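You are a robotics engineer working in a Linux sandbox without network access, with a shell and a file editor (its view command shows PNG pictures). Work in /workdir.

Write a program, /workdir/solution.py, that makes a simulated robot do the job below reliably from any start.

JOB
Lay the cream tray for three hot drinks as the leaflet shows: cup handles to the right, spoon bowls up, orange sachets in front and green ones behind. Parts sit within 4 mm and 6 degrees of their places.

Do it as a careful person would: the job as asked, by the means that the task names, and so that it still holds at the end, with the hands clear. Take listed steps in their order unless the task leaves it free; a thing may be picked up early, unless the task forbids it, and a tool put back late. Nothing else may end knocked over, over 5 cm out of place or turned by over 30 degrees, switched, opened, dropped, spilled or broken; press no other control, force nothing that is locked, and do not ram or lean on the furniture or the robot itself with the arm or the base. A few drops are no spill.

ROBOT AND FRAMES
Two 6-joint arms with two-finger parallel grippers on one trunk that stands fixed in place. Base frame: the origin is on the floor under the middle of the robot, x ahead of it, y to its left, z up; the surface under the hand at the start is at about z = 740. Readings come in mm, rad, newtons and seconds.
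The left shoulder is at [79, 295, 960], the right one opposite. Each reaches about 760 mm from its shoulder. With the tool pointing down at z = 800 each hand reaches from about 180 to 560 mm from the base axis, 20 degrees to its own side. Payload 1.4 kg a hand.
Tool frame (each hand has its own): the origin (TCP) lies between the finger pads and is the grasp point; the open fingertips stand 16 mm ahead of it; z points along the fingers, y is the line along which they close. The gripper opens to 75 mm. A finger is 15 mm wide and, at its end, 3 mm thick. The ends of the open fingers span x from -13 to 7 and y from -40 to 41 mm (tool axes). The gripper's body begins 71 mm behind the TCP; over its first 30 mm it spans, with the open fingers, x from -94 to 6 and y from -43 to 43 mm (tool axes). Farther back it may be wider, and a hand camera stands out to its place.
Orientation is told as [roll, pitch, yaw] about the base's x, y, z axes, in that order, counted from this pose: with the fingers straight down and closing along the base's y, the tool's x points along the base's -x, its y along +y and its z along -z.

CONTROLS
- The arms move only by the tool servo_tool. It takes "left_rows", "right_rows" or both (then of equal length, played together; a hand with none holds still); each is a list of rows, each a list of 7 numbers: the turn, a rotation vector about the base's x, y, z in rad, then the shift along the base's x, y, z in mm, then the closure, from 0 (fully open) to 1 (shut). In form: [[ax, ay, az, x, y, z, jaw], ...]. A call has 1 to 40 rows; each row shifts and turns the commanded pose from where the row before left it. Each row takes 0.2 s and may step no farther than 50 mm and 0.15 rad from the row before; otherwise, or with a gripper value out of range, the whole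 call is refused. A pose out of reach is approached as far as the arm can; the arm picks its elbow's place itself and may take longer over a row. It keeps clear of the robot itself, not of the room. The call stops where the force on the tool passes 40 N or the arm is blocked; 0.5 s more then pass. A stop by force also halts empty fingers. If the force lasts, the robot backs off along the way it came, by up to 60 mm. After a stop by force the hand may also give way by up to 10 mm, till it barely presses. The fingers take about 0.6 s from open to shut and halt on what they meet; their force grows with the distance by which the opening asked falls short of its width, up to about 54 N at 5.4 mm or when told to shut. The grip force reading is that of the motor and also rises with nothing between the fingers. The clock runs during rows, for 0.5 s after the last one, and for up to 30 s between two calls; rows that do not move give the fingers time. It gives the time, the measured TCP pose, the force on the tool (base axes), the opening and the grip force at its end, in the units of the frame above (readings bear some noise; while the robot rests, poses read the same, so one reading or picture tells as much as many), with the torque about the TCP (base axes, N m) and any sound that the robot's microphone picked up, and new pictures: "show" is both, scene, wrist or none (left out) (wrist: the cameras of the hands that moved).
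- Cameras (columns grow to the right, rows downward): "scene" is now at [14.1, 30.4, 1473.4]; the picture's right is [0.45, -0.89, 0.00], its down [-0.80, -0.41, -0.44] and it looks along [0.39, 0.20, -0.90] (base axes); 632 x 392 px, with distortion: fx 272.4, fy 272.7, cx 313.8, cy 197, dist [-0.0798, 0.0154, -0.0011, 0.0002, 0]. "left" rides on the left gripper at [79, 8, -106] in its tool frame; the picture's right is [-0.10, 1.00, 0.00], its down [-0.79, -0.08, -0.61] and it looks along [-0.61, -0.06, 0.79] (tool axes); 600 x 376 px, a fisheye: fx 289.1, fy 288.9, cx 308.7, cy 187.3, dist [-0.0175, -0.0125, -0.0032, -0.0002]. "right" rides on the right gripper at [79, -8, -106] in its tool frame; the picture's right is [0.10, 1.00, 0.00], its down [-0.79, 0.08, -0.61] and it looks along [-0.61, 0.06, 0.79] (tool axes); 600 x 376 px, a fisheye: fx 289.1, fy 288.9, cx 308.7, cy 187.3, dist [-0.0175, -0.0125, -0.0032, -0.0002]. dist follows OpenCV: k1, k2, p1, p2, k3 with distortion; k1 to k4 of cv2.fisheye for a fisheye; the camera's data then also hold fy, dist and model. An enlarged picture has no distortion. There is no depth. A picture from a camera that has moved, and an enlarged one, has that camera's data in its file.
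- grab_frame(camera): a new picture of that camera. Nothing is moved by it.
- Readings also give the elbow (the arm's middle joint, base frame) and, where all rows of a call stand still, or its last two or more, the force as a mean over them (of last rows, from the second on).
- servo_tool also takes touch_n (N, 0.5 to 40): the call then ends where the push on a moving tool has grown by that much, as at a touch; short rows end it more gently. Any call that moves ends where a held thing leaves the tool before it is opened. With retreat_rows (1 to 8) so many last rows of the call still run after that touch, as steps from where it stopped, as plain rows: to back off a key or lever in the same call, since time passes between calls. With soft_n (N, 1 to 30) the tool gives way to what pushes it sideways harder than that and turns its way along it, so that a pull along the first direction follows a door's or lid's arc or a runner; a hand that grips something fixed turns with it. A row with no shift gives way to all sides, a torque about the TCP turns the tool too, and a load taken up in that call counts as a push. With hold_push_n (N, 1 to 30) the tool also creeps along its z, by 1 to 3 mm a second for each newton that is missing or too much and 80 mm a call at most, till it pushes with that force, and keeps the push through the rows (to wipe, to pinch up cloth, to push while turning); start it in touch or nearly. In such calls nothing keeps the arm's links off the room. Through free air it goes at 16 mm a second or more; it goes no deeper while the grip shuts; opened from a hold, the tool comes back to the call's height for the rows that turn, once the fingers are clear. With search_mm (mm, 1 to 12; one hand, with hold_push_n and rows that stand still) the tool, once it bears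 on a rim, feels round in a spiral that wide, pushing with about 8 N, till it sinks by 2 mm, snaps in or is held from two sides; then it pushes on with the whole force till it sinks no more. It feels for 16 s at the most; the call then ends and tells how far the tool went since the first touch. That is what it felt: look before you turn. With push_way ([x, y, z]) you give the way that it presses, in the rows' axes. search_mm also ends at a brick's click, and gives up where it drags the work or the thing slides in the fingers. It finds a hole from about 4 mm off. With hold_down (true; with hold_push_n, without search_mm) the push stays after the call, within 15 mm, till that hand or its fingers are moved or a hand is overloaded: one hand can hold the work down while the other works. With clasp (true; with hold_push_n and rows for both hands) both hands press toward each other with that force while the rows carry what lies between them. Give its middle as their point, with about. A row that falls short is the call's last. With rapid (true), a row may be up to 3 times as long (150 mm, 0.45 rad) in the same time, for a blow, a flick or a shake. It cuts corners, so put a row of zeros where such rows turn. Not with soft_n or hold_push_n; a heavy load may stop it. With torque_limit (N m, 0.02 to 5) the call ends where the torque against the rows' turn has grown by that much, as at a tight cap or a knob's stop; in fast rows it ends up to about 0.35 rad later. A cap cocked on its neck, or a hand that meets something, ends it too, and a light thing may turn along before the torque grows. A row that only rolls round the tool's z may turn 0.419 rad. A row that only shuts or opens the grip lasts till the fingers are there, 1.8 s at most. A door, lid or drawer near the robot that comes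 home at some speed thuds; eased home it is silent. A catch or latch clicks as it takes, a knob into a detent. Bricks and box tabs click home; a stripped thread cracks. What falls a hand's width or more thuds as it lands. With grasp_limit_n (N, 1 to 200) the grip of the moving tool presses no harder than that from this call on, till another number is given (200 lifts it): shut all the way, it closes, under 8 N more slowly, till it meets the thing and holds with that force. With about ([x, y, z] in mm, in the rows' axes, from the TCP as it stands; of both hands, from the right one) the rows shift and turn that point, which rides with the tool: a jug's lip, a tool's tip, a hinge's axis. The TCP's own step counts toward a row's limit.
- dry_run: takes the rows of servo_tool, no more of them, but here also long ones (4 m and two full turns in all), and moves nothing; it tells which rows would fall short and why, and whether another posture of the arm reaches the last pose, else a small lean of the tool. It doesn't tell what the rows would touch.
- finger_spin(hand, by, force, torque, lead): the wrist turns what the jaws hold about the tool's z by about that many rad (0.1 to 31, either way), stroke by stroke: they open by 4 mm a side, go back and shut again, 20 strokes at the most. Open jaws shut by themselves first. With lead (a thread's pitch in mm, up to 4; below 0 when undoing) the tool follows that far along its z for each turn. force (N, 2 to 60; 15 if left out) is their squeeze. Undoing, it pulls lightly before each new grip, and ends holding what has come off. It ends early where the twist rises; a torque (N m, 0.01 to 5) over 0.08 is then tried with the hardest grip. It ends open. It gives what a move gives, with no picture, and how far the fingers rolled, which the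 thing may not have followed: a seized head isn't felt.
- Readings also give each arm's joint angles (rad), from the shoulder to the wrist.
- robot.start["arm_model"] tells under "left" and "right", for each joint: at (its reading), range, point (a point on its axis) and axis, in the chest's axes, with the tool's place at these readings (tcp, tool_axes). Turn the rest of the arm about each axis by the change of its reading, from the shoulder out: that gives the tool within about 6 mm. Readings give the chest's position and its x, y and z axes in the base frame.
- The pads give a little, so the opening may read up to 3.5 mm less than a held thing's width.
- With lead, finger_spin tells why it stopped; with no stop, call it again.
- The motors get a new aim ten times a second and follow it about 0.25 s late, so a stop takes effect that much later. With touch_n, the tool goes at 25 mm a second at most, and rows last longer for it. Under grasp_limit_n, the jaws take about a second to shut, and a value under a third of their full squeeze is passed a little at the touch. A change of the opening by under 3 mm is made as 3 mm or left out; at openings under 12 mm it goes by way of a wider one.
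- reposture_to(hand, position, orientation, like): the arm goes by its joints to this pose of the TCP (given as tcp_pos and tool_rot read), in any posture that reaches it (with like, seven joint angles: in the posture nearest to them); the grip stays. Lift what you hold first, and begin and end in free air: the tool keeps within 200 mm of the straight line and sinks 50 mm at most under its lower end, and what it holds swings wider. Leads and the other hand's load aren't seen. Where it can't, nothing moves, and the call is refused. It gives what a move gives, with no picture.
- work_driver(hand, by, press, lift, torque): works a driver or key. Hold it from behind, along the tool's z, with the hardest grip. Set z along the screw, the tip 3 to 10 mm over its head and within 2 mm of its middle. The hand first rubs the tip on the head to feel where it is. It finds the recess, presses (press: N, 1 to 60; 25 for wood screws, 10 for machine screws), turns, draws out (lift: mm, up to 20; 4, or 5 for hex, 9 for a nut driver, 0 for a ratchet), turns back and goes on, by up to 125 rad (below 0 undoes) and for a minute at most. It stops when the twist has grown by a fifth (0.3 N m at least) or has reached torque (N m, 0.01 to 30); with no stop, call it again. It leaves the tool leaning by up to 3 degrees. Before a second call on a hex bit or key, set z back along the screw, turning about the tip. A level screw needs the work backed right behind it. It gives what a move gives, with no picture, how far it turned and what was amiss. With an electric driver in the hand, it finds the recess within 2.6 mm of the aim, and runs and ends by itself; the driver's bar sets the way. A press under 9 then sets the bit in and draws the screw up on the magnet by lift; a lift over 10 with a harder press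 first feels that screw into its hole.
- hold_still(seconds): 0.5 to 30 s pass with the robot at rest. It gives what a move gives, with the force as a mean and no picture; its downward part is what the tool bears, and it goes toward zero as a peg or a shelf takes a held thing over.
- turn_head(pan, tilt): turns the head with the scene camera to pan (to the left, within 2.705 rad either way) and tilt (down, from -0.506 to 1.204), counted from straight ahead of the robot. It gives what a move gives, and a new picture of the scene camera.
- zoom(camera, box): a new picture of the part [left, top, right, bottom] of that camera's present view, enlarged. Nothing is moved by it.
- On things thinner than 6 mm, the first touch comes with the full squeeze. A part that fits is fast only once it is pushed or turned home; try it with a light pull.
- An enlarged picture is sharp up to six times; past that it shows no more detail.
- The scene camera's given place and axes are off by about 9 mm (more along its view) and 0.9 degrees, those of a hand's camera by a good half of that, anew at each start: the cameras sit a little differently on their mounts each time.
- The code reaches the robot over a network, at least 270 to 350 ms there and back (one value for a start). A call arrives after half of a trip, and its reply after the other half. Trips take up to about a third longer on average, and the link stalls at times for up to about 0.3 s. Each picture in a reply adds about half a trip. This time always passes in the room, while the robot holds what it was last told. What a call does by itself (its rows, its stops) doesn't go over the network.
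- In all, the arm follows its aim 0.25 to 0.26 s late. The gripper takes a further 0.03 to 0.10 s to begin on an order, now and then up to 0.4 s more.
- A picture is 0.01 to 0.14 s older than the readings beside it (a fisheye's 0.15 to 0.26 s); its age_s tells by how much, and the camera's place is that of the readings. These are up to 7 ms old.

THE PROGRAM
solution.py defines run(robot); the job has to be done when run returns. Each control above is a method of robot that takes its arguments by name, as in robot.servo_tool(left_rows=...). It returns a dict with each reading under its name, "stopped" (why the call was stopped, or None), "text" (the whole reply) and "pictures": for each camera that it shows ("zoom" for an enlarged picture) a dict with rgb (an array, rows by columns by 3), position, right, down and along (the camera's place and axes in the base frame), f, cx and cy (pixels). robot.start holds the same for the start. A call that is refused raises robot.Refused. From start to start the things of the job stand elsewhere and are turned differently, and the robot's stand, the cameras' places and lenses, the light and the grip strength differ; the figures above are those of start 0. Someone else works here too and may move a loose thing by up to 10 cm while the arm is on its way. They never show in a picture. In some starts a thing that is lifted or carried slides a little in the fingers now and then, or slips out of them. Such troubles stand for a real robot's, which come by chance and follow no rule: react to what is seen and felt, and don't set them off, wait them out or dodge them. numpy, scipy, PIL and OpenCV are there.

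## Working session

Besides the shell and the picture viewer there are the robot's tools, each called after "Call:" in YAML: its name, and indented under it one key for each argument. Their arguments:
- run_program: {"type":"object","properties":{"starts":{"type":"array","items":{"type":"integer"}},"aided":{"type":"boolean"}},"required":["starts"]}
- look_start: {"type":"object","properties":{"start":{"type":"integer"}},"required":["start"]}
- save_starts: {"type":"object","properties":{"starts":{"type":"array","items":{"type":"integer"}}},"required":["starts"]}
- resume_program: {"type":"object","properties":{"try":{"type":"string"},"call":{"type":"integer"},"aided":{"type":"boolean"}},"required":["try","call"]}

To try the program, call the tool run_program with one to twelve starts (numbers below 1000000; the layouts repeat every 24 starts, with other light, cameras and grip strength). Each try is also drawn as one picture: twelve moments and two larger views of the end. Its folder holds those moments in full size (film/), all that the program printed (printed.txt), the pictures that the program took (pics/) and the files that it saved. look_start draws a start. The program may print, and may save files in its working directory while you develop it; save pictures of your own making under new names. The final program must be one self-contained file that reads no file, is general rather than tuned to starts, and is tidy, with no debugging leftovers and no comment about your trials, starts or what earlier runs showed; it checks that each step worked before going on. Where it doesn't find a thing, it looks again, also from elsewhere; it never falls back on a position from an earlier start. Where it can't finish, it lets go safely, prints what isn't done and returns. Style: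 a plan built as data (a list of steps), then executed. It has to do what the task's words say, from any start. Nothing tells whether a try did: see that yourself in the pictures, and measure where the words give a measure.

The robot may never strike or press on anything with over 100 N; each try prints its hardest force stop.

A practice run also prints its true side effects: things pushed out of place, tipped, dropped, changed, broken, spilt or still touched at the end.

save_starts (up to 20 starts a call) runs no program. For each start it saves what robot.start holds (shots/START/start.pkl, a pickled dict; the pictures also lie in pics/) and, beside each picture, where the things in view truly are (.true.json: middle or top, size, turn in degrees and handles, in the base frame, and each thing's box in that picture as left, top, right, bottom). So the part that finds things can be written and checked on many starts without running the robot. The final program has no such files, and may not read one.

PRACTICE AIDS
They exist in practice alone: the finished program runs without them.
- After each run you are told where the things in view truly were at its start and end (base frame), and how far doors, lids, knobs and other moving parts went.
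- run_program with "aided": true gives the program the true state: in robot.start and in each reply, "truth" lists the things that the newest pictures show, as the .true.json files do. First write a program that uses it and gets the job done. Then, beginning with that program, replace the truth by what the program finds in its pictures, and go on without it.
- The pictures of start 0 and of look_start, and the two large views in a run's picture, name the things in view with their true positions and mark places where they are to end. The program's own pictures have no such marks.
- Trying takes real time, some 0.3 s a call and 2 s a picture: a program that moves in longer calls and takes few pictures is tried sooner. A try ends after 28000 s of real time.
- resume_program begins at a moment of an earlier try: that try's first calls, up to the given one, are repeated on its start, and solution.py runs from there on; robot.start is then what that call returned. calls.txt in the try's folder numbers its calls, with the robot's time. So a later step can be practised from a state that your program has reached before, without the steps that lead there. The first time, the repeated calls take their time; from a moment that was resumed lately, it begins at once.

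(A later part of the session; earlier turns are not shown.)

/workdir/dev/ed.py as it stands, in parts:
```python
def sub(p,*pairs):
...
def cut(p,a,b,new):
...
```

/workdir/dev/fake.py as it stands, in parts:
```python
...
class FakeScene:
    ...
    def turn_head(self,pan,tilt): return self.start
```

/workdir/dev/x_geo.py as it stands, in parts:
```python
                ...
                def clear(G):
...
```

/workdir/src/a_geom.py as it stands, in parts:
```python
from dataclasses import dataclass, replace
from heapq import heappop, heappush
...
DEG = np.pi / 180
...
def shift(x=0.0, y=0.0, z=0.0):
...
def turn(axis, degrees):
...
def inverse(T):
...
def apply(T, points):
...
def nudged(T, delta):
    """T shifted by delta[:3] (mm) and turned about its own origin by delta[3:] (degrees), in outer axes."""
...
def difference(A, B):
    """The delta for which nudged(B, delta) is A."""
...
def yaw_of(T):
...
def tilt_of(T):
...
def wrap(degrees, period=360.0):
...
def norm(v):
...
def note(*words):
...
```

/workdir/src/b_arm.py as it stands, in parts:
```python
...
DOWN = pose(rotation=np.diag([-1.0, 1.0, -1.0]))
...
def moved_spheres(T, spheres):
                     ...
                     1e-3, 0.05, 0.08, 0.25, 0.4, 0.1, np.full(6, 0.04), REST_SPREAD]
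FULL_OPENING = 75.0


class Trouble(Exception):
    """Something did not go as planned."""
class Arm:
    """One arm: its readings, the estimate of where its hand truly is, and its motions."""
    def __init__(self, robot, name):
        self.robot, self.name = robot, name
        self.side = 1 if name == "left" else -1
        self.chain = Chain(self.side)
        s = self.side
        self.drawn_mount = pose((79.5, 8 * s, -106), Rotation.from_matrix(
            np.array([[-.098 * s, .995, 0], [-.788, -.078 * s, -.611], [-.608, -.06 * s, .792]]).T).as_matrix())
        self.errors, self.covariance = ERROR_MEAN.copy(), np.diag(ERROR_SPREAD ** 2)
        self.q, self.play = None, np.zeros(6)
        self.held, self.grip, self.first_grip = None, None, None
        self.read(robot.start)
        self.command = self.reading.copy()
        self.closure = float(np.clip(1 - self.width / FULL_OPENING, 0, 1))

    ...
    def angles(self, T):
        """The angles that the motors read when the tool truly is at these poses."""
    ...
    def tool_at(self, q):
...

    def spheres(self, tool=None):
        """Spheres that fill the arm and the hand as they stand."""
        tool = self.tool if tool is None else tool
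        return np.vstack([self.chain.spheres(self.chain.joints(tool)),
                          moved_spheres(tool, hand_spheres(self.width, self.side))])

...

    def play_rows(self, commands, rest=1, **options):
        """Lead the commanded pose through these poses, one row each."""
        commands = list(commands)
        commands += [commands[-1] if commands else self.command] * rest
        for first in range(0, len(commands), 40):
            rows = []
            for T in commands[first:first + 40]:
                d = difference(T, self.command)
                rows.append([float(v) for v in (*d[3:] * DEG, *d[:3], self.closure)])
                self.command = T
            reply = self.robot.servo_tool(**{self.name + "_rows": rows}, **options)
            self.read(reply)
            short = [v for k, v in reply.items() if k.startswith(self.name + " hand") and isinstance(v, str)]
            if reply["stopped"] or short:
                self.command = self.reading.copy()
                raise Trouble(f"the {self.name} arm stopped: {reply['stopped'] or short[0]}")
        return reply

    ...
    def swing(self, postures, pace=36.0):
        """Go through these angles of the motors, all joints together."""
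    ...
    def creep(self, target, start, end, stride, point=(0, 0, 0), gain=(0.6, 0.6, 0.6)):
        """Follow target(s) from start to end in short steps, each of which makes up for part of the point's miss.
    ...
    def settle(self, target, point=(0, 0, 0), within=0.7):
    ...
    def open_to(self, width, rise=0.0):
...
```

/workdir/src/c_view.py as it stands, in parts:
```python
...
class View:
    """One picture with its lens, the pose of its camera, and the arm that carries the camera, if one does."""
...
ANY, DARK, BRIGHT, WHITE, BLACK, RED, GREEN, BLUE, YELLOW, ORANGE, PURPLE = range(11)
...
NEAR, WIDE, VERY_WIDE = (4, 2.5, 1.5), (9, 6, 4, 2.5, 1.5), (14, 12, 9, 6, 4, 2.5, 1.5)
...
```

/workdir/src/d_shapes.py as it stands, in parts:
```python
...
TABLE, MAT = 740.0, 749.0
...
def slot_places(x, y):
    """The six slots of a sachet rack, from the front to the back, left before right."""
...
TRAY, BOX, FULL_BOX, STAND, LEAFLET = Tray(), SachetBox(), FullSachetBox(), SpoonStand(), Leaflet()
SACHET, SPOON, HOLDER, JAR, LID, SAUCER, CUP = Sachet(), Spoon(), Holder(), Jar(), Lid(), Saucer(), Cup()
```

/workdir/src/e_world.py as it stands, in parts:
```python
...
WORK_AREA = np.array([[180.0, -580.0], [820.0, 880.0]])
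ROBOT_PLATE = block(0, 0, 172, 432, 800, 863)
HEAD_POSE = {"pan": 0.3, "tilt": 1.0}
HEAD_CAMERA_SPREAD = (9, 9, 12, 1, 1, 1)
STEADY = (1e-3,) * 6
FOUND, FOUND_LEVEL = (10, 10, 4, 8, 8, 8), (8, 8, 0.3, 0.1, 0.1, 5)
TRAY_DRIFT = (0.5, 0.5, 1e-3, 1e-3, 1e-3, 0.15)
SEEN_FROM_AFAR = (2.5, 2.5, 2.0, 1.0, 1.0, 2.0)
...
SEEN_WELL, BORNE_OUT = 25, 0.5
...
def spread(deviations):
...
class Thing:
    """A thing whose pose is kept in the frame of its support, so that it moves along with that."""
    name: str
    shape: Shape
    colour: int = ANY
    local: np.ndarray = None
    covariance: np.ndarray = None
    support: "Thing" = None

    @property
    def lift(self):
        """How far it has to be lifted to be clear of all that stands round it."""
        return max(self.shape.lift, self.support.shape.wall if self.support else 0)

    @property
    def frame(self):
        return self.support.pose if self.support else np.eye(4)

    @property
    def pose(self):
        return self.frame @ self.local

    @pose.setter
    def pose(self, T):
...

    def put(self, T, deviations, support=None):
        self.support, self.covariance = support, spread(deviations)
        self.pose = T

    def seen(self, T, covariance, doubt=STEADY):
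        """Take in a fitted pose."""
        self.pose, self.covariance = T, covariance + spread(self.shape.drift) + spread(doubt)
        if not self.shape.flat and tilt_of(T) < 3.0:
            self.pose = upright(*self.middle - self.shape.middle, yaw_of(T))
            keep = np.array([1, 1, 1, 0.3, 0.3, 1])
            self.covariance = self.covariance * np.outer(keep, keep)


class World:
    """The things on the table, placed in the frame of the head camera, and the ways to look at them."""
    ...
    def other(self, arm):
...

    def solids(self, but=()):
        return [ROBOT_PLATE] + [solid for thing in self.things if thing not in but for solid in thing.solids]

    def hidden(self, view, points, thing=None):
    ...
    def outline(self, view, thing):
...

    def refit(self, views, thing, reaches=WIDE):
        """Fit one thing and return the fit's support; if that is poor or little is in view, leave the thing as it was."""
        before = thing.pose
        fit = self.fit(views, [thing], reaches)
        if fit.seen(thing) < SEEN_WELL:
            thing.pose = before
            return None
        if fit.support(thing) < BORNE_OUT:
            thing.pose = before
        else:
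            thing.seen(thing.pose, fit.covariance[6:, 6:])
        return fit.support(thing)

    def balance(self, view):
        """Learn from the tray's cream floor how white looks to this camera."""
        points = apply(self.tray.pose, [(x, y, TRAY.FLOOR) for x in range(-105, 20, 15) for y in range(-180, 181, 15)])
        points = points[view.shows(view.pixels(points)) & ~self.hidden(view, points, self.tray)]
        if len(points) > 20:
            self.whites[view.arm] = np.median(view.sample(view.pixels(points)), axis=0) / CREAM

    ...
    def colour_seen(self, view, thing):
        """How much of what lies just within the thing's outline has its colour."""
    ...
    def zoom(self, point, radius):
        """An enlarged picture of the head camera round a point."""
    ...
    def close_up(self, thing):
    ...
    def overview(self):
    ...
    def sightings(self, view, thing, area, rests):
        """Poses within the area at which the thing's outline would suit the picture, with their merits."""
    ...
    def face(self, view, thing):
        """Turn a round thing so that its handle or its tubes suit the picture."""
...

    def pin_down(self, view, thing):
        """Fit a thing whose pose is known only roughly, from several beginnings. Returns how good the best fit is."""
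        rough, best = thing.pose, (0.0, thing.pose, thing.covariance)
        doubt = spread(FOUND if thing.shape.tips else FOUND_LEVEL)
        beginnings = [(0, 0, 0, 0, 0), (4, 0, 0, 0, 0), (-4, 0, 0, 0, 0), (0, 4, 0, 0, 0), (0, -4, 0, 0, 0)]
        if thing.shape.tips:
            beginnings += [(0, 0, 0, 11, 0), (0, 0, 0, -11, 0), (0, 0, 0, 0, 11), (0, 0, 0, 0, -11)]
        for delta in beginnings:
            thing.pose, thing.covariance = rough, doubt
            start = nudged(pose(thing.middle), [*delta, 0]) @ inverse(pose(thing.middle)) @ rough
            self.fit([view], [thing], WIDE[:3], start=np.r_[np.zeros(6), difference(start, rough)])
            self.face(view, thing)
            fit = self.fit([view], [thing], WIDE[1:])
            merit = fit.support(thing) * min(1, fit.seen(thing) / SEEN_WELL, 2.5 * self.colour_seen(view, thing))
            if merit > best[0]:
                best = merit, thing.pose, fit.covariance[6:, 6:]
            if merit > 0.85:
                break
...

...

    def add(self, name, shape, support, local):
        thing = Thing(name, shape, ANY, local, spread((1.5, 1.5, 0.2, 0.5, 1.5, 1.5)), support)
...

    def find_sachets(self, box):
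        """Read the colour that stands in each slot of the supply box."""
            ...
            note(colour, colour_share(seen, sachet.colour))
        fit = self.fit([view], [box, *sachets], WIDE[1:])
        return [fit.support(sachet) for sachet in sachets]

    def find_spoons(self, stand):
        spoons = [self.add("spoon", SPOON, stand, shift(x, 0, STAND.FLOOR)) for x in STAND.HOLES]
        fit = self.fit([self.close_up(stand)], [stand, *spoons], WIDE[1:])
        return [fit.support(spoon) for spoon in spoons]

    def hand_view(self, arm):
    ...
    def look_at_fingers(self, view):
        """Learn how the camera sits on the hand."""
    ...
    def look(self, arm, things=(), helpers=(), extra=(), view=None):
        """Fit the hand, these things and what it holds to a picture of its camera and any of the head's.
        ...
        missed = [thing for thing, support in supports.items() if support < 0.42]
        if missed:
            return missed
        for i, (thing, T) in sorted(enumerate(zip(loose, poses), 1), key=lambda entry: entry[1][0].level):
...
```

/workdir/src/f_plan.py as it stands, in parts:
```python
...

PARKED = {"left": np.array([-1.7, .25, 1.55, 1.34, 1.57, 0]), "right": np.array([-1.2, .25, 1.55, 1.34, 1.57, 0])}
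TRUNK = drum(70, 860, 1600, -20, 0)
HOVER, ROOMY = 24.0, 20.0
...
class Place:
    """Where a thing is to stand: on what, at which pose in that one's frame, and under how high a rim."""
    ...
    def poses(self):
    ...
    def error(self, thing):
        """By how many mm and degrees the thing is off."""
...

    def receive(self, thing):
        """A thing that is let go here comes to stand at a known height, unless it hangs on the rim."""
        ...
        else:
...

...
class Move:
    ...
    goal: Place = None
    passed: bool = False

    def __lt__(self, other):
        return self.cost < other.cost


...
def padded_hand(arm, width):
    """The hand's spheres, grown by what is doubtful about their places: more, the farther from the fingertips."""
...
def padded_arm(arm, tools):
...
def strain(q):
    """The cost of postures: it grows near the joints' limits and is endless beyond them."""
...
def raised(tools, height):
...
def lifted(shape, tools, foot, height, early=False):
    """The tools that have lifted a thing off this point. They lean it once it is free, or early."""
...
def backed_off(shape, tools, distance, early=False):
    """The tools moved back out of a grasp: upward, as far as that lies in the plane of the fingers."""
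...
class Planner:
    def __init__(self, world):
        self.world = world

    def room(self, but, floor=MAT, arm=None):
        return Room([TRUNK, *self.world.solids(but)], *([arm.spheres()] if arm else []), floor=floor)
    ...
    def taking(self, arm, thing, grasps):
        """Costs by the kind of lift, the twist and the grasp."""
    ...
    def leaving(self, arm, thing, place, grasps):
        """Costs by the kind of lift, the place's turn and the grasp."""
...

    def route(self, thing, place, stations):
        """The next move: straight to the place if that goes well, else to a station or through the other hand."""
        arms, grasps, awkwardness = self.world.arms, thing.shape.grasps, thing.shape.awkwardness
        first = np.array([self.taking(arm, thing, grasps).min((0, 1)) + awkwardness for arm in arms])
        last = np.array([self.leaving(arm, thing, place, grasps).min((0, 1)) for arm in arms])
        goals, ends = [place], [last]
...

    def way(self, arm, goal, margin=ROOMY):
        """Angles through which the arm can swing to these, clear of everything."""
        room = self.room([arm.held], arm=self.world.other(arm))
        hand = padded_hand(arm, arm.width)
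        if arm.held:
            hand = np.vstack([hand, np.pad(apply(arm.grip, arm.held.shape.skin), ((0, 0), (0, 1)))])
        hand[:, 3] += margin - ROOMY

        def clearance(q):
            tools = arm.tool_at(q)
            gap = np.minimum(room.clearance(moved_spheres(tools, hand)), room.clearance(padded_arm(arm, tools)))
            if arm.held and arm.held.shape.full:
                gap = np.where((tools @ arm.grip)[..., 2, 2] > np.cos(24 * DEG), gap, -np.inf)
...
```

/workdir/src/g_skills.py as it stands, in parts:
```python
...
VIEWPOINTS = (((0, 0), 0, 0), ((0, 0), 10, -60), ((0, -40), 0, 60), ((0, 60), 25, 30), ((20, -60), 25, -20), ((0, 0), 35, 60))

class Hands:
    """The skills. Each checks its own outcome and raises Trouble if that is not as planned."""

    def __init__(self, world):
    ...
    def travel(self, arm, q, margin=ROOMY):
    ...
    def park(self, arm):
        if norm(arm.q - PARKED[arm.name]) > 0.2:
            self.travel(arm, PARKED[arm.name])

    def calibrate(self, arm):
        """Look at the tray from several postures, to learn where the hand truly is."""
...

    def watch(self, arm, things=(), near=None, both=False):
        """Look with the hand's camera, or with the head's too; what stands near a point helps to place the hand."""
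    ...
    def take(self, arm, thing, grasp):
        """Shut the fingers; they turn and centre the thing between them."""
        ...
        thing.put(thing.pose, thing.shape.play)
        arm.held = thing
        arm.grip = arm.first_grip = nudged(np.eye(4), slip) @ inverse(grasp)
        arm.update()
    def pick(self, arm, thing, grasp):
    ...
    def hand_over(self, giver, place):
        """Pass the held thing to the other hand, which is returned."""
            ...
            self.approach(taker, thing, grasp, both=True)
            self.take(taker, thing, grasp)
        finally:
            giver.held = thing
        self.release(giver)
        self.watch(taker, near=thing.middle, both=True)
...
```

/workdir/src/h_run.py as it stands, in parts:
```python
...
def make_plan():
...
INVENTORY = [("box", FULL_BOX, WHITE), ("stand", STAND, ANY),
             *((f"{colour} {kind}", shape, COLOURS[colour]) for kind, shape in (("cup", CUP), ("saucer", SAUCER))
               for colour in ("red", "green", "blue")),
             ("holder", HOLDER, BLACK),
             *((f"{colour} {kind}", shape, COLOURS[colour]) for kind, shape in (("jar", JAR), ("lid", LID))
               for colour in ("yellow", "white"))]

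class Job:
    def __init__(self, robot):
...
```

```bash
cd /workdir; cp -r src old/src_before_loop; cat > dev/e.py <<'E'
from ed import *
# ---- world
sub('src/e_world.py',
('''HEAD_POSE = {"pan": 0.3, "tilt": 1.0}
''','''HEAD_POSES = ((0.3, 1.0), (0.1, 0.9), (0.6, 0.9))      # pan and tilt
NOWHERE = shift(z=-3000)
'''),
('''    support: "Thing" = None

''','''    support: "Thing" = None
    last: np.ndarray = None     # its pose when it was lost

    @property
    def lost(self):
        return self.pose[2, 3] < 0

'''),
('''    def seen(self, T, covariance''','''    def lose(self):
        self.last = self.pose
        self.put(NOWHERE, FOUND)

    def seen(self, T, covariance'''),
('''    def solids(self, but=()):
        return [ROBOT_PLATE] + [solid for thing in self.things if thing not in but for solid in thing.solids]
''','''    def riders(self, thing):
        return [other for other in self.things if thing and other.support is thing]

    def solids(self, but=()):
        return [ROBOT_PLATE] + [solid for thing in self.things if thing not in but for solid in thing.solids]
'''))
cut('src/e_world.py','    def refit(self','    def balance(self','')
cut('src/e_world.py','    def pin_down(self','    def add(self','''    def quality(self, view, thing, fit):
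        return fit.support(thing) * min(1, fit.seen(thing) / SEEN_WELL, 2.5 * self.colour_seen(view, thing))

    def pin_down(self, view, thing):
        """Fit a thing whose pose is known only roughly, from several beginnings. Returns how good the best fit is."""
        rough, best = thing.pose, (0.0, thing.pose, thing.covariance)
        doubt = spread(FOUND if thing.shape.tips else FOUND_LEVEL)
        beginnings = [(0, 0, 0, 0, 0), (4, 0, 0, 0, 0), (-4, 0, 0, 0, 0), (0, 4, 0, 0, 0), (0, -4, 0, 0, 0)]
        if thing.shape.tips:
            beginnings += [(0, 0, 0, 11, 0), (0, 0, 0, -11, 0), (0, 0, 0, 0, 11), (0, 0, 0, 0, -11)]
        for delta in beginnings:
            thing.pose, thing.covariance = rough, doubt
            start = nudged(pose(thing.middle), [*delta, 0]) @ inverse(pose(thing.middle)) @ rough
            self.fit([view], [thing], WIDE[:3], start=np.r_[np.zeros(6), difference(start, rough)])
            self.face(view, thing)
            fit = self.fit([view], [thing], WIDE[1:])
            merit = self.quality(view, thing, fit)
            if merit > best[0]:
                best = merit, thing.pose, fit.covariance[6:, 6:]
            if merit > 0.85:
                break
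        thing.pose, thing.covariance = best[1:]
        return best[0]

    def candidates(self, thing, views, area, rests):
        """The few likeliest poses of the thing, each with the view that shows it."""
        thing.pose = NOWHERE
        others, chosen = self.solids(but=[thing]), []
        found = sorted((s for view in views for s in self.sightings(view, thing, area, rests)), key=lambda s: -s[0])
        for merit, view, T in found:
            core = apply(T, thing.shape.middle)
            if len(chosen) == 4 or merit < 0.6 * found[0][0] and chosen:
                break
            if all(solid.distance(core) > 0 for solid in others) and all(norm(core - c) > 25 for c, _, _ in chosen):
                chosen.append((core, view, T))
        return [candidate[1:] for candidate in chosen]

    def search(self, thing, views, area=WORK_AREA):
        """Look for a lost thing all over the area. Returns whether it was found."""
        best = BORNE_OUT, NOWHERE, thing.covariance
        for view, T in (c for rests in thing.shape.rests for c in self.candidates(thing, views, area, rests)):
            thing.pose = T
            quality = self.pin_down(view if view.arm else self.close_up(thing), thing)
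            note("sighting", thing.name, T[:3, 3], 0, round(quality, 2))
            best = max(best, (quality, thing.pose, thing.covariance), key=lambda b: b[0])
            if quality > 0.7:
                break
        thing.pose = best[1]
        if not thing.lost:
            thing.seen(best[1], best[2], SEEN_FROM_AFAR if thing.shape.tips else np.multiply(SEEN_FROM_AFAR, [1, 1, 1, .1, .1, .3]))
        return not thing.lost

    def search_at(self, thing, places):
        """Look for a lost thing at these places. Returns whether it was found."""
        best = 0.62, NOWHERE, None
        for place in places:
            T = min(place.poses(), key=lambda T: norm(difference(T, thing.last)[3:]))
            thing.put(T, (3, 3, 0.5, 3, 3, 8), place.support)
            view = self.close_up(thing)
            self.face(view, thing)
            quality = self.quality(view, thing, self.fit([view], [thing], WIDE))
            note("  sought at", thing.name, T[:3, 3], quality)
            best = max(best, (quality, thing.pose, place.support), key=lambda b: b[0])
        thing.put(best[1], SEEN_FROM_AFAR, best[2])
        return not thing.lost

    def doubts(self, views, thing):
        """Whether the head's pictures speak against the pose that the thing is believed to have."""
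        view, before = max(views, key=lambda view: len(self.outline(view, thing))), (thing.local, thing.covariance)
        thing.covariance = spread((2, 2, 1, 1, 1, 2) if thing.shape.tips else (1, 1, 0.3, 0.1, 0.1, 0.3))
        fit = self.fit([view], [thing], NEAR)
        quality = self.quality(view, thing, fit)
        thing.local, thing.covariance = before
        note("doubt", thing.name, quality, fit.seen(thing))
        return fit.seen(thing) >= SEEN_WELL and quality < 0.45

    def measure(self, thing):
        """Fit a thing that stands on another to a close picture of the head camera."""
        view, before = self.zoom(thing.middle, 125), (thing.local, thing.covariance)
        thing.covariance = spread((2, 2, 0.3, 0.7, 0.7, 3))
        fit = self.fit([view], [thing], WIDE[1:])
        note("measure", thing, fit)
        if fit.seen(thing) >= SEEN_WELL and fit.support(thing) > BORNE_OUT:
            thing.seen(thing.pose, fit.covariance[6:, 6:])
        else:
            thing.local, thing.covariance = before

    def find_tray(self):
        """Find the tray, and by it the true pose of the head camera."""
        tray = Thing("tray", TRAY)
        for pan, tilt in HEAD_POSES:
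            self.scene = View(self.robot.turn_head(pan=pan, tilt=tilt)["pictures"]["scene"])
            views = self.overview()
            for _, T in (c for rests in TRAY.rests for c in self.candidates(tray, views, WORK_AREA, rests)):
                tray.put(T, (30, 30, 0.1, 0.02, 0.02, 4))
                view = self.close_up(tray)
                fit = self.fit([view], [tray], VERY_WIDE + WIDE, camera=spread(HEAD_CAMERA_SPREAD))
                if fit.support(tray) > 0.6:
                    self.scene.pose, self.tray = view.pose, tray
                    tray.covariance = spread(TRAY_DRIFT)
                    self.things.append(tray)
                    self.balance(view)
                    return
        raise Trouble("the tray is not in view")

    def expect(self, name, shape, colour):
        """A thing that is yet to be found."""
        self.things.append(Thing(name, shape, colour, self.tray.pose))
        self.things[-1].lose()
        return self.things[-1]

''')
sub('src/e_world.py',('''        fit = self.fit([view], [box, *sachets], WIDE[1:])
        return [fit.support(sachet) for sachet in sachets]
''','''        self.fit([view], [box, *sachets], WIDE[1:])
'''),('''        fit = self.fit([self.close_up(stand)], [stand, *spoons], WIDE[1:])
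        return [fit.support(spoon) for spoon in spoons]
''','''        self.fit([self.close_up(stand)], [stand, *spoons], WIDE[1:])
'''))
# ---- arm
sub('src/b_arm.py',('''            short = [v for k''','''            self.check_grip()
            short = [v for k'''),
('''    def play_rows(self''','''    def check_grip(self):
        """Fingers that have shut farther than the held thing allows have lost it."""
        if self.held and self.closure == 1 and self.width < self.held_width - max(1.7, self.held_width / 6):
            thing, self.held = self.held, None
            thing.lose()
            self.command = self.reading.copy()
            raise Trouble(f"the {thing.name} slipped from the {self.name} hand")

    def play_rows(self'''),
('''        self.held, self.grip, self.first_grip = None, None, None
''','''        self.held = self.held_width = self.grip = self.first_grip = None
'''))
# ---- planner
sub('src/f_plan.py',('''        room = self.room([arm.held], arm=self.world.other(arm))
        hand = padded_hand(arm, arm.width)
        if arm.held:
            hand = np.vstack([hand, np.pad(apply(arm.grip, arm.held.shape.skin), ((0, 0), (0, 1)))])
        hand[:, 3] += margin - ROOMY

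        def clearance(q):
            tools = arm.tool_at(q)
            gap = np.minimum(room.clearance(moved_spheres(tools, hand)), room.clearance(padded_arm(arm, tools)))
''','''        gauge = self.gauge(arm, margin)

        def clearance(q):
            tools = arm.tool_at(q)
            gap = gauge(tools)
'''),('''    def way(self, arm, goal''','''    def gauge(self, arm, margin=ROOMY):
        """A function that tells for tool poses how clear the arm is with what it holds, up to the margin."""
        load = [arm.held, *self.world.riders(arm.held)] if arm.held else []
        room = self.room(load, arm=self.world.other(arm))
        skins = [np.pad(apply(inverse(arm.tool) @ thing.pose, thing.shape.skin), ((0, 0), (0, 1))) for thing in load]
        hand = np.vstack([padded_hand(arm, arm.width), *skins]) + [0, 0, 0, margin - ROOMY]
        return lambda tools: np.minimum(room.clearance(moved_spheres(tools, hand)), room.clearance(padded_arm(arm, tools)))

    def way(self, arm, goal'''),
('''    def route(self, thing, place, stations):
        """The next move: straight to the place if that goes well, else to a station or through the other hand."""
        arms, grasps, awkwardness = self.world.arms, thing.shape.grasps, thing.shape.awkwardness
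        first = np.array([self.taking(arm, thing, grasps).min((0, 1)) + awkwardness for arm in arms])
''','''    def shun(self, move):
        """Make grasps like the one of a move that went wrong dearer."""
        likeness = np.trace(move.thing.shape.grasps[:, :3, :3] @ move.grasp[:3, :3].T, axis1=1, axis2=2)
        self.shunned[move.arm, move.thing] += 3 * np.exp(4 * (likeness - 3))

    def route(self, thing, place, stations):
        """The next move: straight to the place if that goes well, else to a station or through the other hand."""
        arms, grasps, awkwardness = self.world.arms, thing.shape.grasps, thing.shape.awkwardness
        first = np.array([self.taking(arm, thing, grasps).min((0, 1)) + awkwardness + self.shunned[arm, thing] for arm in arms])
'''),
('''        self.world = world

    def room''','''        self.world, self.shunned = world, defaultdict(float)

    def room'''),
('''    def receive(self, thing):''','''    def holds(self, thing):
        """Whether the thing stands here, however badly."""
        return self.error(thing)[0] < 14

    def receive(self, thing):'''))
sub('src/a_geom.py',('from dataclasses','from collections import Counter, defaultdict\nfrom dataclasses'))
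# ---- skills
cut('src/g_skills.py','    def calibrate(self','    def watch(self','''    def view_from_above(self, arm, point, lean, roll, margin=ROOMY):
        """Take the hand to where its camera sees the point, and return the picture; None if there is no such place."""
        heading = np.arctan2(point[1] - 300 * arm.side, point[0] - 60) / DEG
        tool = turn(Z, heading) @ turn(Y, -lean) @ turn(Z, roll) @ DOWN
        camera = tool @ arm.mount
        sight = camera[:3, :3] @ [0, -np.sin(15 * DEG), np.cos(15 * DEG)]
        tools = np.array([pose(point - distance * sight - camera[:3, 3] + up * Z) @ tool
                          for distance in (300, 340, 380) for up in (0, 40)])
        tools = tools[np.isfinite(strain(arm.angles(tools))) & (self.planner.gauge(arm, ROOMY + 25)(tools) >= ROOMY)]
        if len(tools):
            self.travel(arm, arm.angles(tools[0]), margin)
            return self.world.hand_view(arm)
        return None

    def calibrate(self, arm):
        """Look at the tray from several postures, to learn where the hand truly is."""
        looks = 0
        for (x, y), lean, roll in VIEWPOINTS:
            point = apply(self.world.tray.pose, (x, y + 45 * (arm.side - 1), 0))
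            view = self.view_from_above(arm, point, lean, roll, ROOMY + 25 * (looks < 2))
            if view:
                self.world.look_at_fingers(view)
                if not self.world.look(arm, view=view):
                    self.world.balance(view)
                    looks += 1
        self.park(arm)
        if looks < 2:
            raise Trouble(f"the {arm.name} hand does not see the tray")

    def look_about(self, thing):
        """Look for a lost thing with the hands' cameras, nearest to where it was first."""
        for spot in sorted(LOOKOUTS, key=lambda spot: norm(spot - thing.last[:2, 3])):
            arm = self.world.arms[spot[1] < 0]
            if thing.lost and not arm.held:
                self.park(self.world.other(arm))
                view = self.view_from_above(arm, np.array([*spot, MAT]), 5, 0, ROOMY + 25)
                if view:
                    self.world.search(thing, [view], np.add(spot, [[-150, -190], [150, 190]]))
        for arm in self.world.arms:
            self.park(arm)

''')
cut('src/g_skills.py','    def put(self',None,'''    def put(self, arm, place, anyhow=False):
        """Set the held thing down at the place; `anyhow`, also if it cannot be seen or does not go in."""
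        thing, foot = arm.held, arm.grip[:3, 3]
        costs = self.planner.leaving(arm, thing, place, inverse(arm.grip)[None])[..., 0]
        note("  put cost", costs.min(), costs.min(1))
        if not np.isfinite(costs.min()):
            raise Trouble(f"the {thing.name} cannot be put down with this grip")
        early, chosen = np.unravel_index(costs.argmin(), costs.shape)

        def target(height):
            seat = place.poses()[chosen]
            return lifted(thing.shape, seat @ inverse(arm.grip), seat[:3, 3], height, early)

        def miss(height):
            return arm.miss(target(height), arm.grip[:3, 3])

        def watch(height, things=(), both=True):
            self.watch(arm, things, thing.middle, both, not anyhow)
            note("  lower", height, miss(height), arm.force, place)

        def descend():
            arm.step(target(high + 4))
            arm.step(target(high))
            arm.creep(target, high, low, 5, foot)
            watch(low)
            if norm(miss(low)[3:]) > 2.0:
                arm.step(target(low))
            arm.creep(target, low, place.rim + 2.5, 3, foot)
            arm.settle(target(place.rim + 2.5), foot)
            note("  at rim", miss(place.rim + 2.5))
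            marks = np.linspace(place.rim + 2.5, 2.5, int(place.rim / 6) + 2)
            for upper, lower in zip(marks, marks[1:]):
                arm.creep(target, upper, lower, 6, foot, (0.4, 0.4, 0))
                if miss(lower)[2] < -6:
                    return
            if place.rim > 20:
                arm.settle(target(2.5), foot)
            arm.creep(target, 2.5, -2.0, 6, foot, (0.4, 0.4, 0))
        high, low = place.rim + 16, place.rim + 7
        self.travel(arm, arm.angles(target(place.lift)))
        watch(place.lift, [place.support] * (place.support is not self.world.tray))
        for last in (False, False, True):
            descend()
            watch(0, both=False)
            down = -miss(0)[2] < max(2.2, place.rim / 2)
            true = norm(miss(0)[:2]) < 2.2 and (thing.shape.flat or place.error(thing)[1] < 3.2)
            if down and (true or last) or anyhow and last:
                break
            arm.creep(target, -miss(0)[2], high, 12, foot)
        else:
            raise Trouble(f"the {thing.name} does not go down into its place")
        self.release(arm, early)
        place.receive(thing)
        self.watch(arm, [thing], both=True)
        place.seat(thing)
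        note("placed", place, thing)

    def release(self, arm, early=False):
        shape, start = arm.held.shape, raised(arm.tool, arm.held.shape.rise)
        arm.held = None
        arm.open_to(shape.gap, shape.rise)
        arm.creep(lambda distance: backed_off(shape, start, distance, early), 0, shape.depth + HOVER, 9)

    def withdraw(self, arm, shape):
        """Get the hand, with what it holds, out of a tight spot."""
        arm.play_rows([])
        if arm.parked:
            return
        if not arm.held and arm.width < shape.gap - 2:
            arm.open_to(shape.gap)
        start, distances, options = arm.tool, np.arange(0, 111, 5.0), []

        def target(distance, early):
            if arm.held:
                return lifted(shape, start, apply(start, arm.grip[:3, 3]), distance, early)
            return backed_off(shape, start, distance, early)
        for early in (False, True):
            tools = np.array([target(distance, early) for distance in distances])
            gaps = self.planner.gauge(arm)(tools)
            usable = np.isfinite(strain(arm.angles(tools))) & (gaps > min(gaps[0], 0) - 6 - 20 * bool(arm.held))
            merits = np.minimum(gaps, 15) - np.abs(distances - 50) / 20 - early
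            options += [(merits[i], distances[i], early) for i in range(len(distances)) if usable[1:i + 1].all()]
        _, distance, early = max(options)
        arm.creep(lambda d: target(d, early), 0, distance, 10, gain=(0.3, 0.3, 0))
''')
sub('src/g_skills.py',('''        if norm(arm.q - PARKED[arm.name]) > 0.2:
''','''        """Take an empty hand out of the head camera's way."""
        if not arm.parked and not arm.held:
'''),('''near=None, both=False):''','''near=None, both=False, strict=True):'''),('''        if missed:
''','''        if missed and strict:
'''),('''        arm.held = thing
''','''        arm.held, arm.held_width = thing, arm.width
'''),('''

class Hands:''','''LOOKOUTS = list(product((300, 520), (-380, -130, 160, 420, 680)))


class Hands:'''),
('''            self.take(taker, thing, grasp)
        finally:
            giver.held = thing
''','''            self.take(taker, thing, grasp)
        finally:
            giver.held = thing
'''))
sub('src/f_plan.py',('''PARKED = {"left": np.array([-1.7, .25, 1.55, 1.34, 1.57, 0]), "right": np.array([-1.2, .25, 1.55, 1.34, 1.57, 0])}
''',''))
sub('src/b_arm.py',('''FULL_OPENING = 75.0
''','''FULL_OPENING = 75.0
PARKED = {"left": np.array([-1.7, .25, 1.55, 1.34, 1.57, 0]), "right": np.array([-1.2, .25, 1.55, 1.34, 1.57, 0])}
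'''),('''    def spheres(self, tool=None):''','''    @property
    def parked(self):
        return norm(self.q - PARKED[self.name]) < 0.2

    def spheres(self, tool=None):'''))
sub('src/g_skills.py',('arms[spot[1] < 0]','arms[int(spot[1] < 0)]'))
cut('src/h_run.py','class Job:',None,'''FINE, ALLOWED = (3.0, 4.5), (3.8, 5.7)        # mm and degrees: what is aimed at, and what will do in the end
MOST_MOVES = 9


class Job:
    """Works through a plan, always at the first step that the table does not show to be done."""

    def __init__(self, robot, plan):
        self.plan, self.arms = plan, [Arm(robot, "left"), Arm(robot, "right")]
        self.world = World(robot, self.arms)
        self.hands, self.moves, self.placings = Hands(self.world), Counter(), Counter()
        self.troubles = (Trouble, robot.Refused, ValueError)

    def named(self, name):
        return [thing for thing in self.world.things if thing.name == name and not thing.lost]

    def survey(self):
        """Find everything with the head's camera, calibrate the hands, and look with them for what is still missing."""
        world = self.world
        for arm in self.arms:
            arm.swing([PARKED[arm.name]])
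        world.find_tray()
        views = world.overview()
        for entry in INVENTORY:
            world.search(world.expect(*entry), views)
            self.unpack()
        world.search(world.expect("leaflet", LEAFLET, ANY), [world.zoom(apply(world.tray.pose, [250, 0, 110]), 400)],
                     world.tray.pose[:2, 3] + [[120, -100], [300, 100]])
        for arm in self.arms:
            self.hands.calibrate(arm)

    def unpack(self):
        """Add the sachets and the spoons once the box and the stand are found."""
        for box in self.named("box"):
            if box.shape is FULL_BOX:
                self.world.find_sachets(box)
        for stand in self.named("stand"):
            if not any(thing.shape is SPOON for thing in self.world.things):
                self.world.find_spoons(stand)

    def review(self):
        """Check that everything is where it is believed to be, and look for whatever is not."""
        world, views = self.world, self.world.overview()
        things = sorted((thing for thing in world.things if thing.shape is not LEAFLET), key=lambda thing: thing.level)
        for thing in things:
            if thing.lost or thing in [arm.held for arm in self.arms]:
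                continue
            if world.doubts(views, thing) and world.doubts([world.close_up(thing)], thing):
                note("MOVED", thing.name)
                thing.lose()
                self.find(thing, views)
        for thing in things:
            if thing.lost and not thing.support and not self.find(thing, views):
                self.hands.look_about(thing)
        self.unpack()

    def find(self, thing, views):
        spot = thing.last[:2, 3]
        places = [place for place in self.nests(thing) if norm(place.poses()[0][:2, 3] - spot) < 80]
        near = np.clip(spot + [[-140], [140]], *WORK_AREA)
        found = self.world.search_at(thing, places) or self.world.search(thing, views, near) or self.world.search(thing, views)
        note("FOUND", thing.name, found, thing.pose[:3, 3], tilt_of(thing.pose), thing.last[:3, 3])
        return found

    def place(self, step):
        """The step's place, or None if its support is not known."""
        for support in self.named(step.support):
            twist = yaw_of(self.world.tray.pose) - yaw_of(support.pose)
            squared = turn(Z, twist - wrap(twist, support.shape.period) if support.shape.period else twist)
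            return Place(support, squared @ step.pose, step.rim, step.lift, step.period)
        return None

    def nests(self, thing):
        """The free places in which a thing of this shape can stand."""
        tray, kind = self.world.tray, thing.name.split()[-1]
        places = [self.place(step) for step in self.plan if step.name.endswith(kind)]
        if thing.shape is SACHET:
            places += [Place(box, shift(x, y, BOX.FLOOR), 33.8, SACHET.lift, 360)
                       for box in self.named("box") for x, y in slot_places(0, 0)]
        elif thing.shape is SPOON:
            places = [replace(place, period=30) for place in places if place]
            places += [Place(stand, shift(x, 0, STAND.FLOOR), 41.5, SPOON.lift, 30)
                       for stand in self.named("stand") for x in STAND.HOLES]
        elif thing.shape is CUP:
            places = [replace(place, period=45) for place in places if place]
        elif thing.shape.tips:
            places += [Place(tray, shift(*ring, TRAY.FLOOR), 2.1) for ring in TRAY.SAUCER_RINGS.values()]
        others = [other for other in self.world.things if other.shape.tips and other is not thing]
        return [place for place in places if place and all(
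            other is place.support or norm(other.pose[:3, 3] - place.poses()[0][:3, 3]) > 15 for other in others)]

    def occupant(self, step):
        place = self.place(step)
        return next((thing for thing in self.named(step.name) if place and place.holds(thing)), None)

    def is_done(self, step, tolerance=None):
        thing = self.occupant(step)
        tolerance = tolerance or (FINE if self.placings[step] < 2 else ALLOWED)
        return thing is not None and np.all(np.less(self.place(step).error(thing), tolerance))

    def next_step(self):
        """The first step that is not done; one that is only not exact is passed over when it has had its moves."""
        for step in self.plan:
            if not self.is_done(step) and not (self.moves[step] >= MOST_MOVES and self.occupant(step)):
                return step
        return None

    def next_move(self, step):
        place, taken = self.place(step), [self.occupant(other) for other in self.plan]
        things = [self.occupant(step)] if self.occupant(step) else [t for t in self.named(step.name) if t not in taken]
        if not place or not things:
            raise Trouble(f"the {step.name if place else step.support} cannot be found")
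        moves = []
        for thing in things:
            stations = [nest for nest in self.nests(thing) if not nest.holds(thing)]
            if thing.shape is SPOON:
                stations = [replace(place, period=30)]
            moves.append(self.hands.planner.route(thing, place, stations))
        move = min(moves)
        if not np.isfinite(move.cost):
            raise Trouble(f"there is no way to bring the {step.name} to its place")
        note("route", move.thing.name, round(move.cost, 1), move.arm.name, move.goal is place, move.passed)
        move.final = move.goal is place
        return move

    def carry_out(self, step):
        hands, move = self.hands, self.next_move(step)
        thing = move.thing
        origin = next((nest for nest in self.nests(thing) if nest.holds(thing)), None) or Place(
            self.world.tray, inverse(self.world.tray.pose) @ thing.pose, 0.0, thing.lift, 360)
        try:
            hands.pick(move.arm, thing, move.grasp)
            arm = hands.hand_over(move.arm, move.goal) if move.passed else move.arm
            hands.put(arm, move.goal)
            self.placings[step] += move.final
        except self.troubles as trouble:
            note("TROUBLE", trouble)
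            hands.planner.shun(move)
            self.recover(thing, move.goal, origin)
        for arm in self.arms:
            hands.park(arm)

    def recover(self, thing, goal, origin):
        """Get the hands clear. If one still holds the thing, look about, and put it at its goal or else anywhere safe."""
        def attempt(action, *arguments):
            try:
                action(*arguments)
            except self.troubles as trouble:
                note("TROUBLE again", trouble)

        def get_clear():
            for arm in sorted(self.arms, key=lambda arm: bool(arm.held)):
                attempt(self.hands.withdraw, arm, thing.shape)
            for arm in self.arms:
                attempt(self.hands.park, arm)
            return next((arm for arm in self.arms if arm.held), None)
        arm = get_clear()
        if arm:
            attempt(self.review)
        for place, anyhow in ((goal, False), (origin, False), *((nest, True) for nest in [origin, *self.nests(thing)])):
            if arm and not place.support.lost:
                attempt(self.hands.put, arm, place, anyhow)
                arm = get_clear()
        if arm:
            raise Trouble(f"the {thing.name} cannot be put down")

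    def work(self):
        self.survey()
        inspected = False
        while True:
            self.review()
            step = self.next_step()
            if step is None and inspected:
                return
            inspected = step is None
            if inspected:
                for thing in filter(None, map(self.occupant, self.plan)):
                    self.world.measure(thing)
                continue
            self.moves[step] += 1
            note("=====", step.name, self.moves[step])
            if self.moves[step] > MOST_MOVES:
                raise Trouble(f"the {step.name} does not get to its place")
            self.carry_out(step)


def run(robot):
    job = Job(robot, make_plan())
    note("job", job)
    try:
        job.work()
    except job.troubles as trouble:
        note("TROUBLE final", trouble)
        print("Stopped:", trouble)
    for step in job.plan:
        if not (job.world.tray and job.is_done(step, (4.0, 6.0))):
            print("Not done:", step.name, "on the", step.support)
    note("end", job)
''')
sub('src/f_plan.py',('''    passed: bool = False
''','''    passed: bool = False
    final: bool = False
'''))
E
cd dev; python3 e.py; cd ..; python3 - <<'E'
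import pickle
L=pickle.load(open('/workdir/runs/012_start13/log.pkl','rb'));print(len(L['truth']),L['truth'][0],[x['name'] for x in L['truth']])
E
```

```text
16 {'name': 'cream guest tray', 'centre': [470.0, 120.0, 768.0], 'size': [400.0, 260.0, 38.0], 'yaw': -90.0, 'tilt': 0, 'foot_top_z': [749.0, 787.0]} ['cream guest tray', 'red saucer', 'red cup', 'green saucer', 'green cup', 'blue saucer', 'blue cup', 'small mesh holder', 'little spoon', 'little spoon', 'little spoon', 'green sachet', 'green sachet', 'purple sachet', 'purple sachet', 'orange sachet']
```

```bash
cd /workdir; ls; ls dev src; wc -l src/*.py dev/*.py; cat dev/build.sh
```

```text
__pycache__
dev
m.png
m0.png
m1.png
m2.png
m3.png
mont.py
old
pics
runs
shots
solution.py
src
start0
summ.py
dev:
S.pkl
all.sh
armfit.py
base0.py
build.sh
cache
campos.pkl
crop.py
e.py
ed.py
fake.py
fingercal.py
kin0.py
lib.py
mm.py
pp.py
r_a.py
r_trk.py
shape.py
smoke.py
t.py
t1.py
t10.py
t11.py
t2.py
t3.py
t4.py
t5.py
t6.py
t7.py
t8.py
t9.py
tail.py
traycal.py
x_geo.py
x_leaf.py
x_sur.py
x_trk.py
x_tube.py

src:
a_geom.py
b_arm.py
c_view.py
d_shapes.py
e_world.py
f_plan.py
g_skills.py
h_run.py
    92 src/a_geom.py
   286 src/b_arm.py
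   254 src/c_view.py
   470 src/d_shapes.py
   445 src/e_world.py
   297 src/f_plan.py
   225 src/g_skills.py
   235 src/h_run.py
    35 dev/armfit.py
    93 dev/base0.py
    11 dev/crop.py
   576 dev/e.py
     7 dev/ed.py
    25 dev/fake.py
    55 dev/fingercal.py
    29 dev/kin0.py
    20 dev/lib.py
    17 dev/mm.py
     8 dev/pp.py
    16 dev/r_a.py
    24 dev/r_trk.py
    45 dev/shape.py
    33 dev/smoke.py
    14 dev/t.py
    22 dev/t1.py
    15 dev/t10.py
    16 dev/t11.py
    29 dev/t2.py
    35 dev/t3.py
    26 dev/t4.py
    29 dev/t5.py
    19 dev/t6.py
    23 dev/t7.py
     5 dev/t8.py
    22 dev/t9.py
    34 dev/tail.py
    74 dev/traycal.py
    83 dev/x_geo.py
    15 dev/x_leaf.py
    13 dev/x_sur.py
    21 dev/x_trk.py
    23 dev/x_tube.py
  3816 total
#!/bin/bash
# build.sh runfile 'python prelude'
cd /workdir; (cat src/*.py dev/tail.py; echo "$2"; cat dev/$1) > solution.py; python3 -m py_compile solution.py && python3 -m pyflakes solution.py 2>/dev/null | grep -v redefinition | head
```

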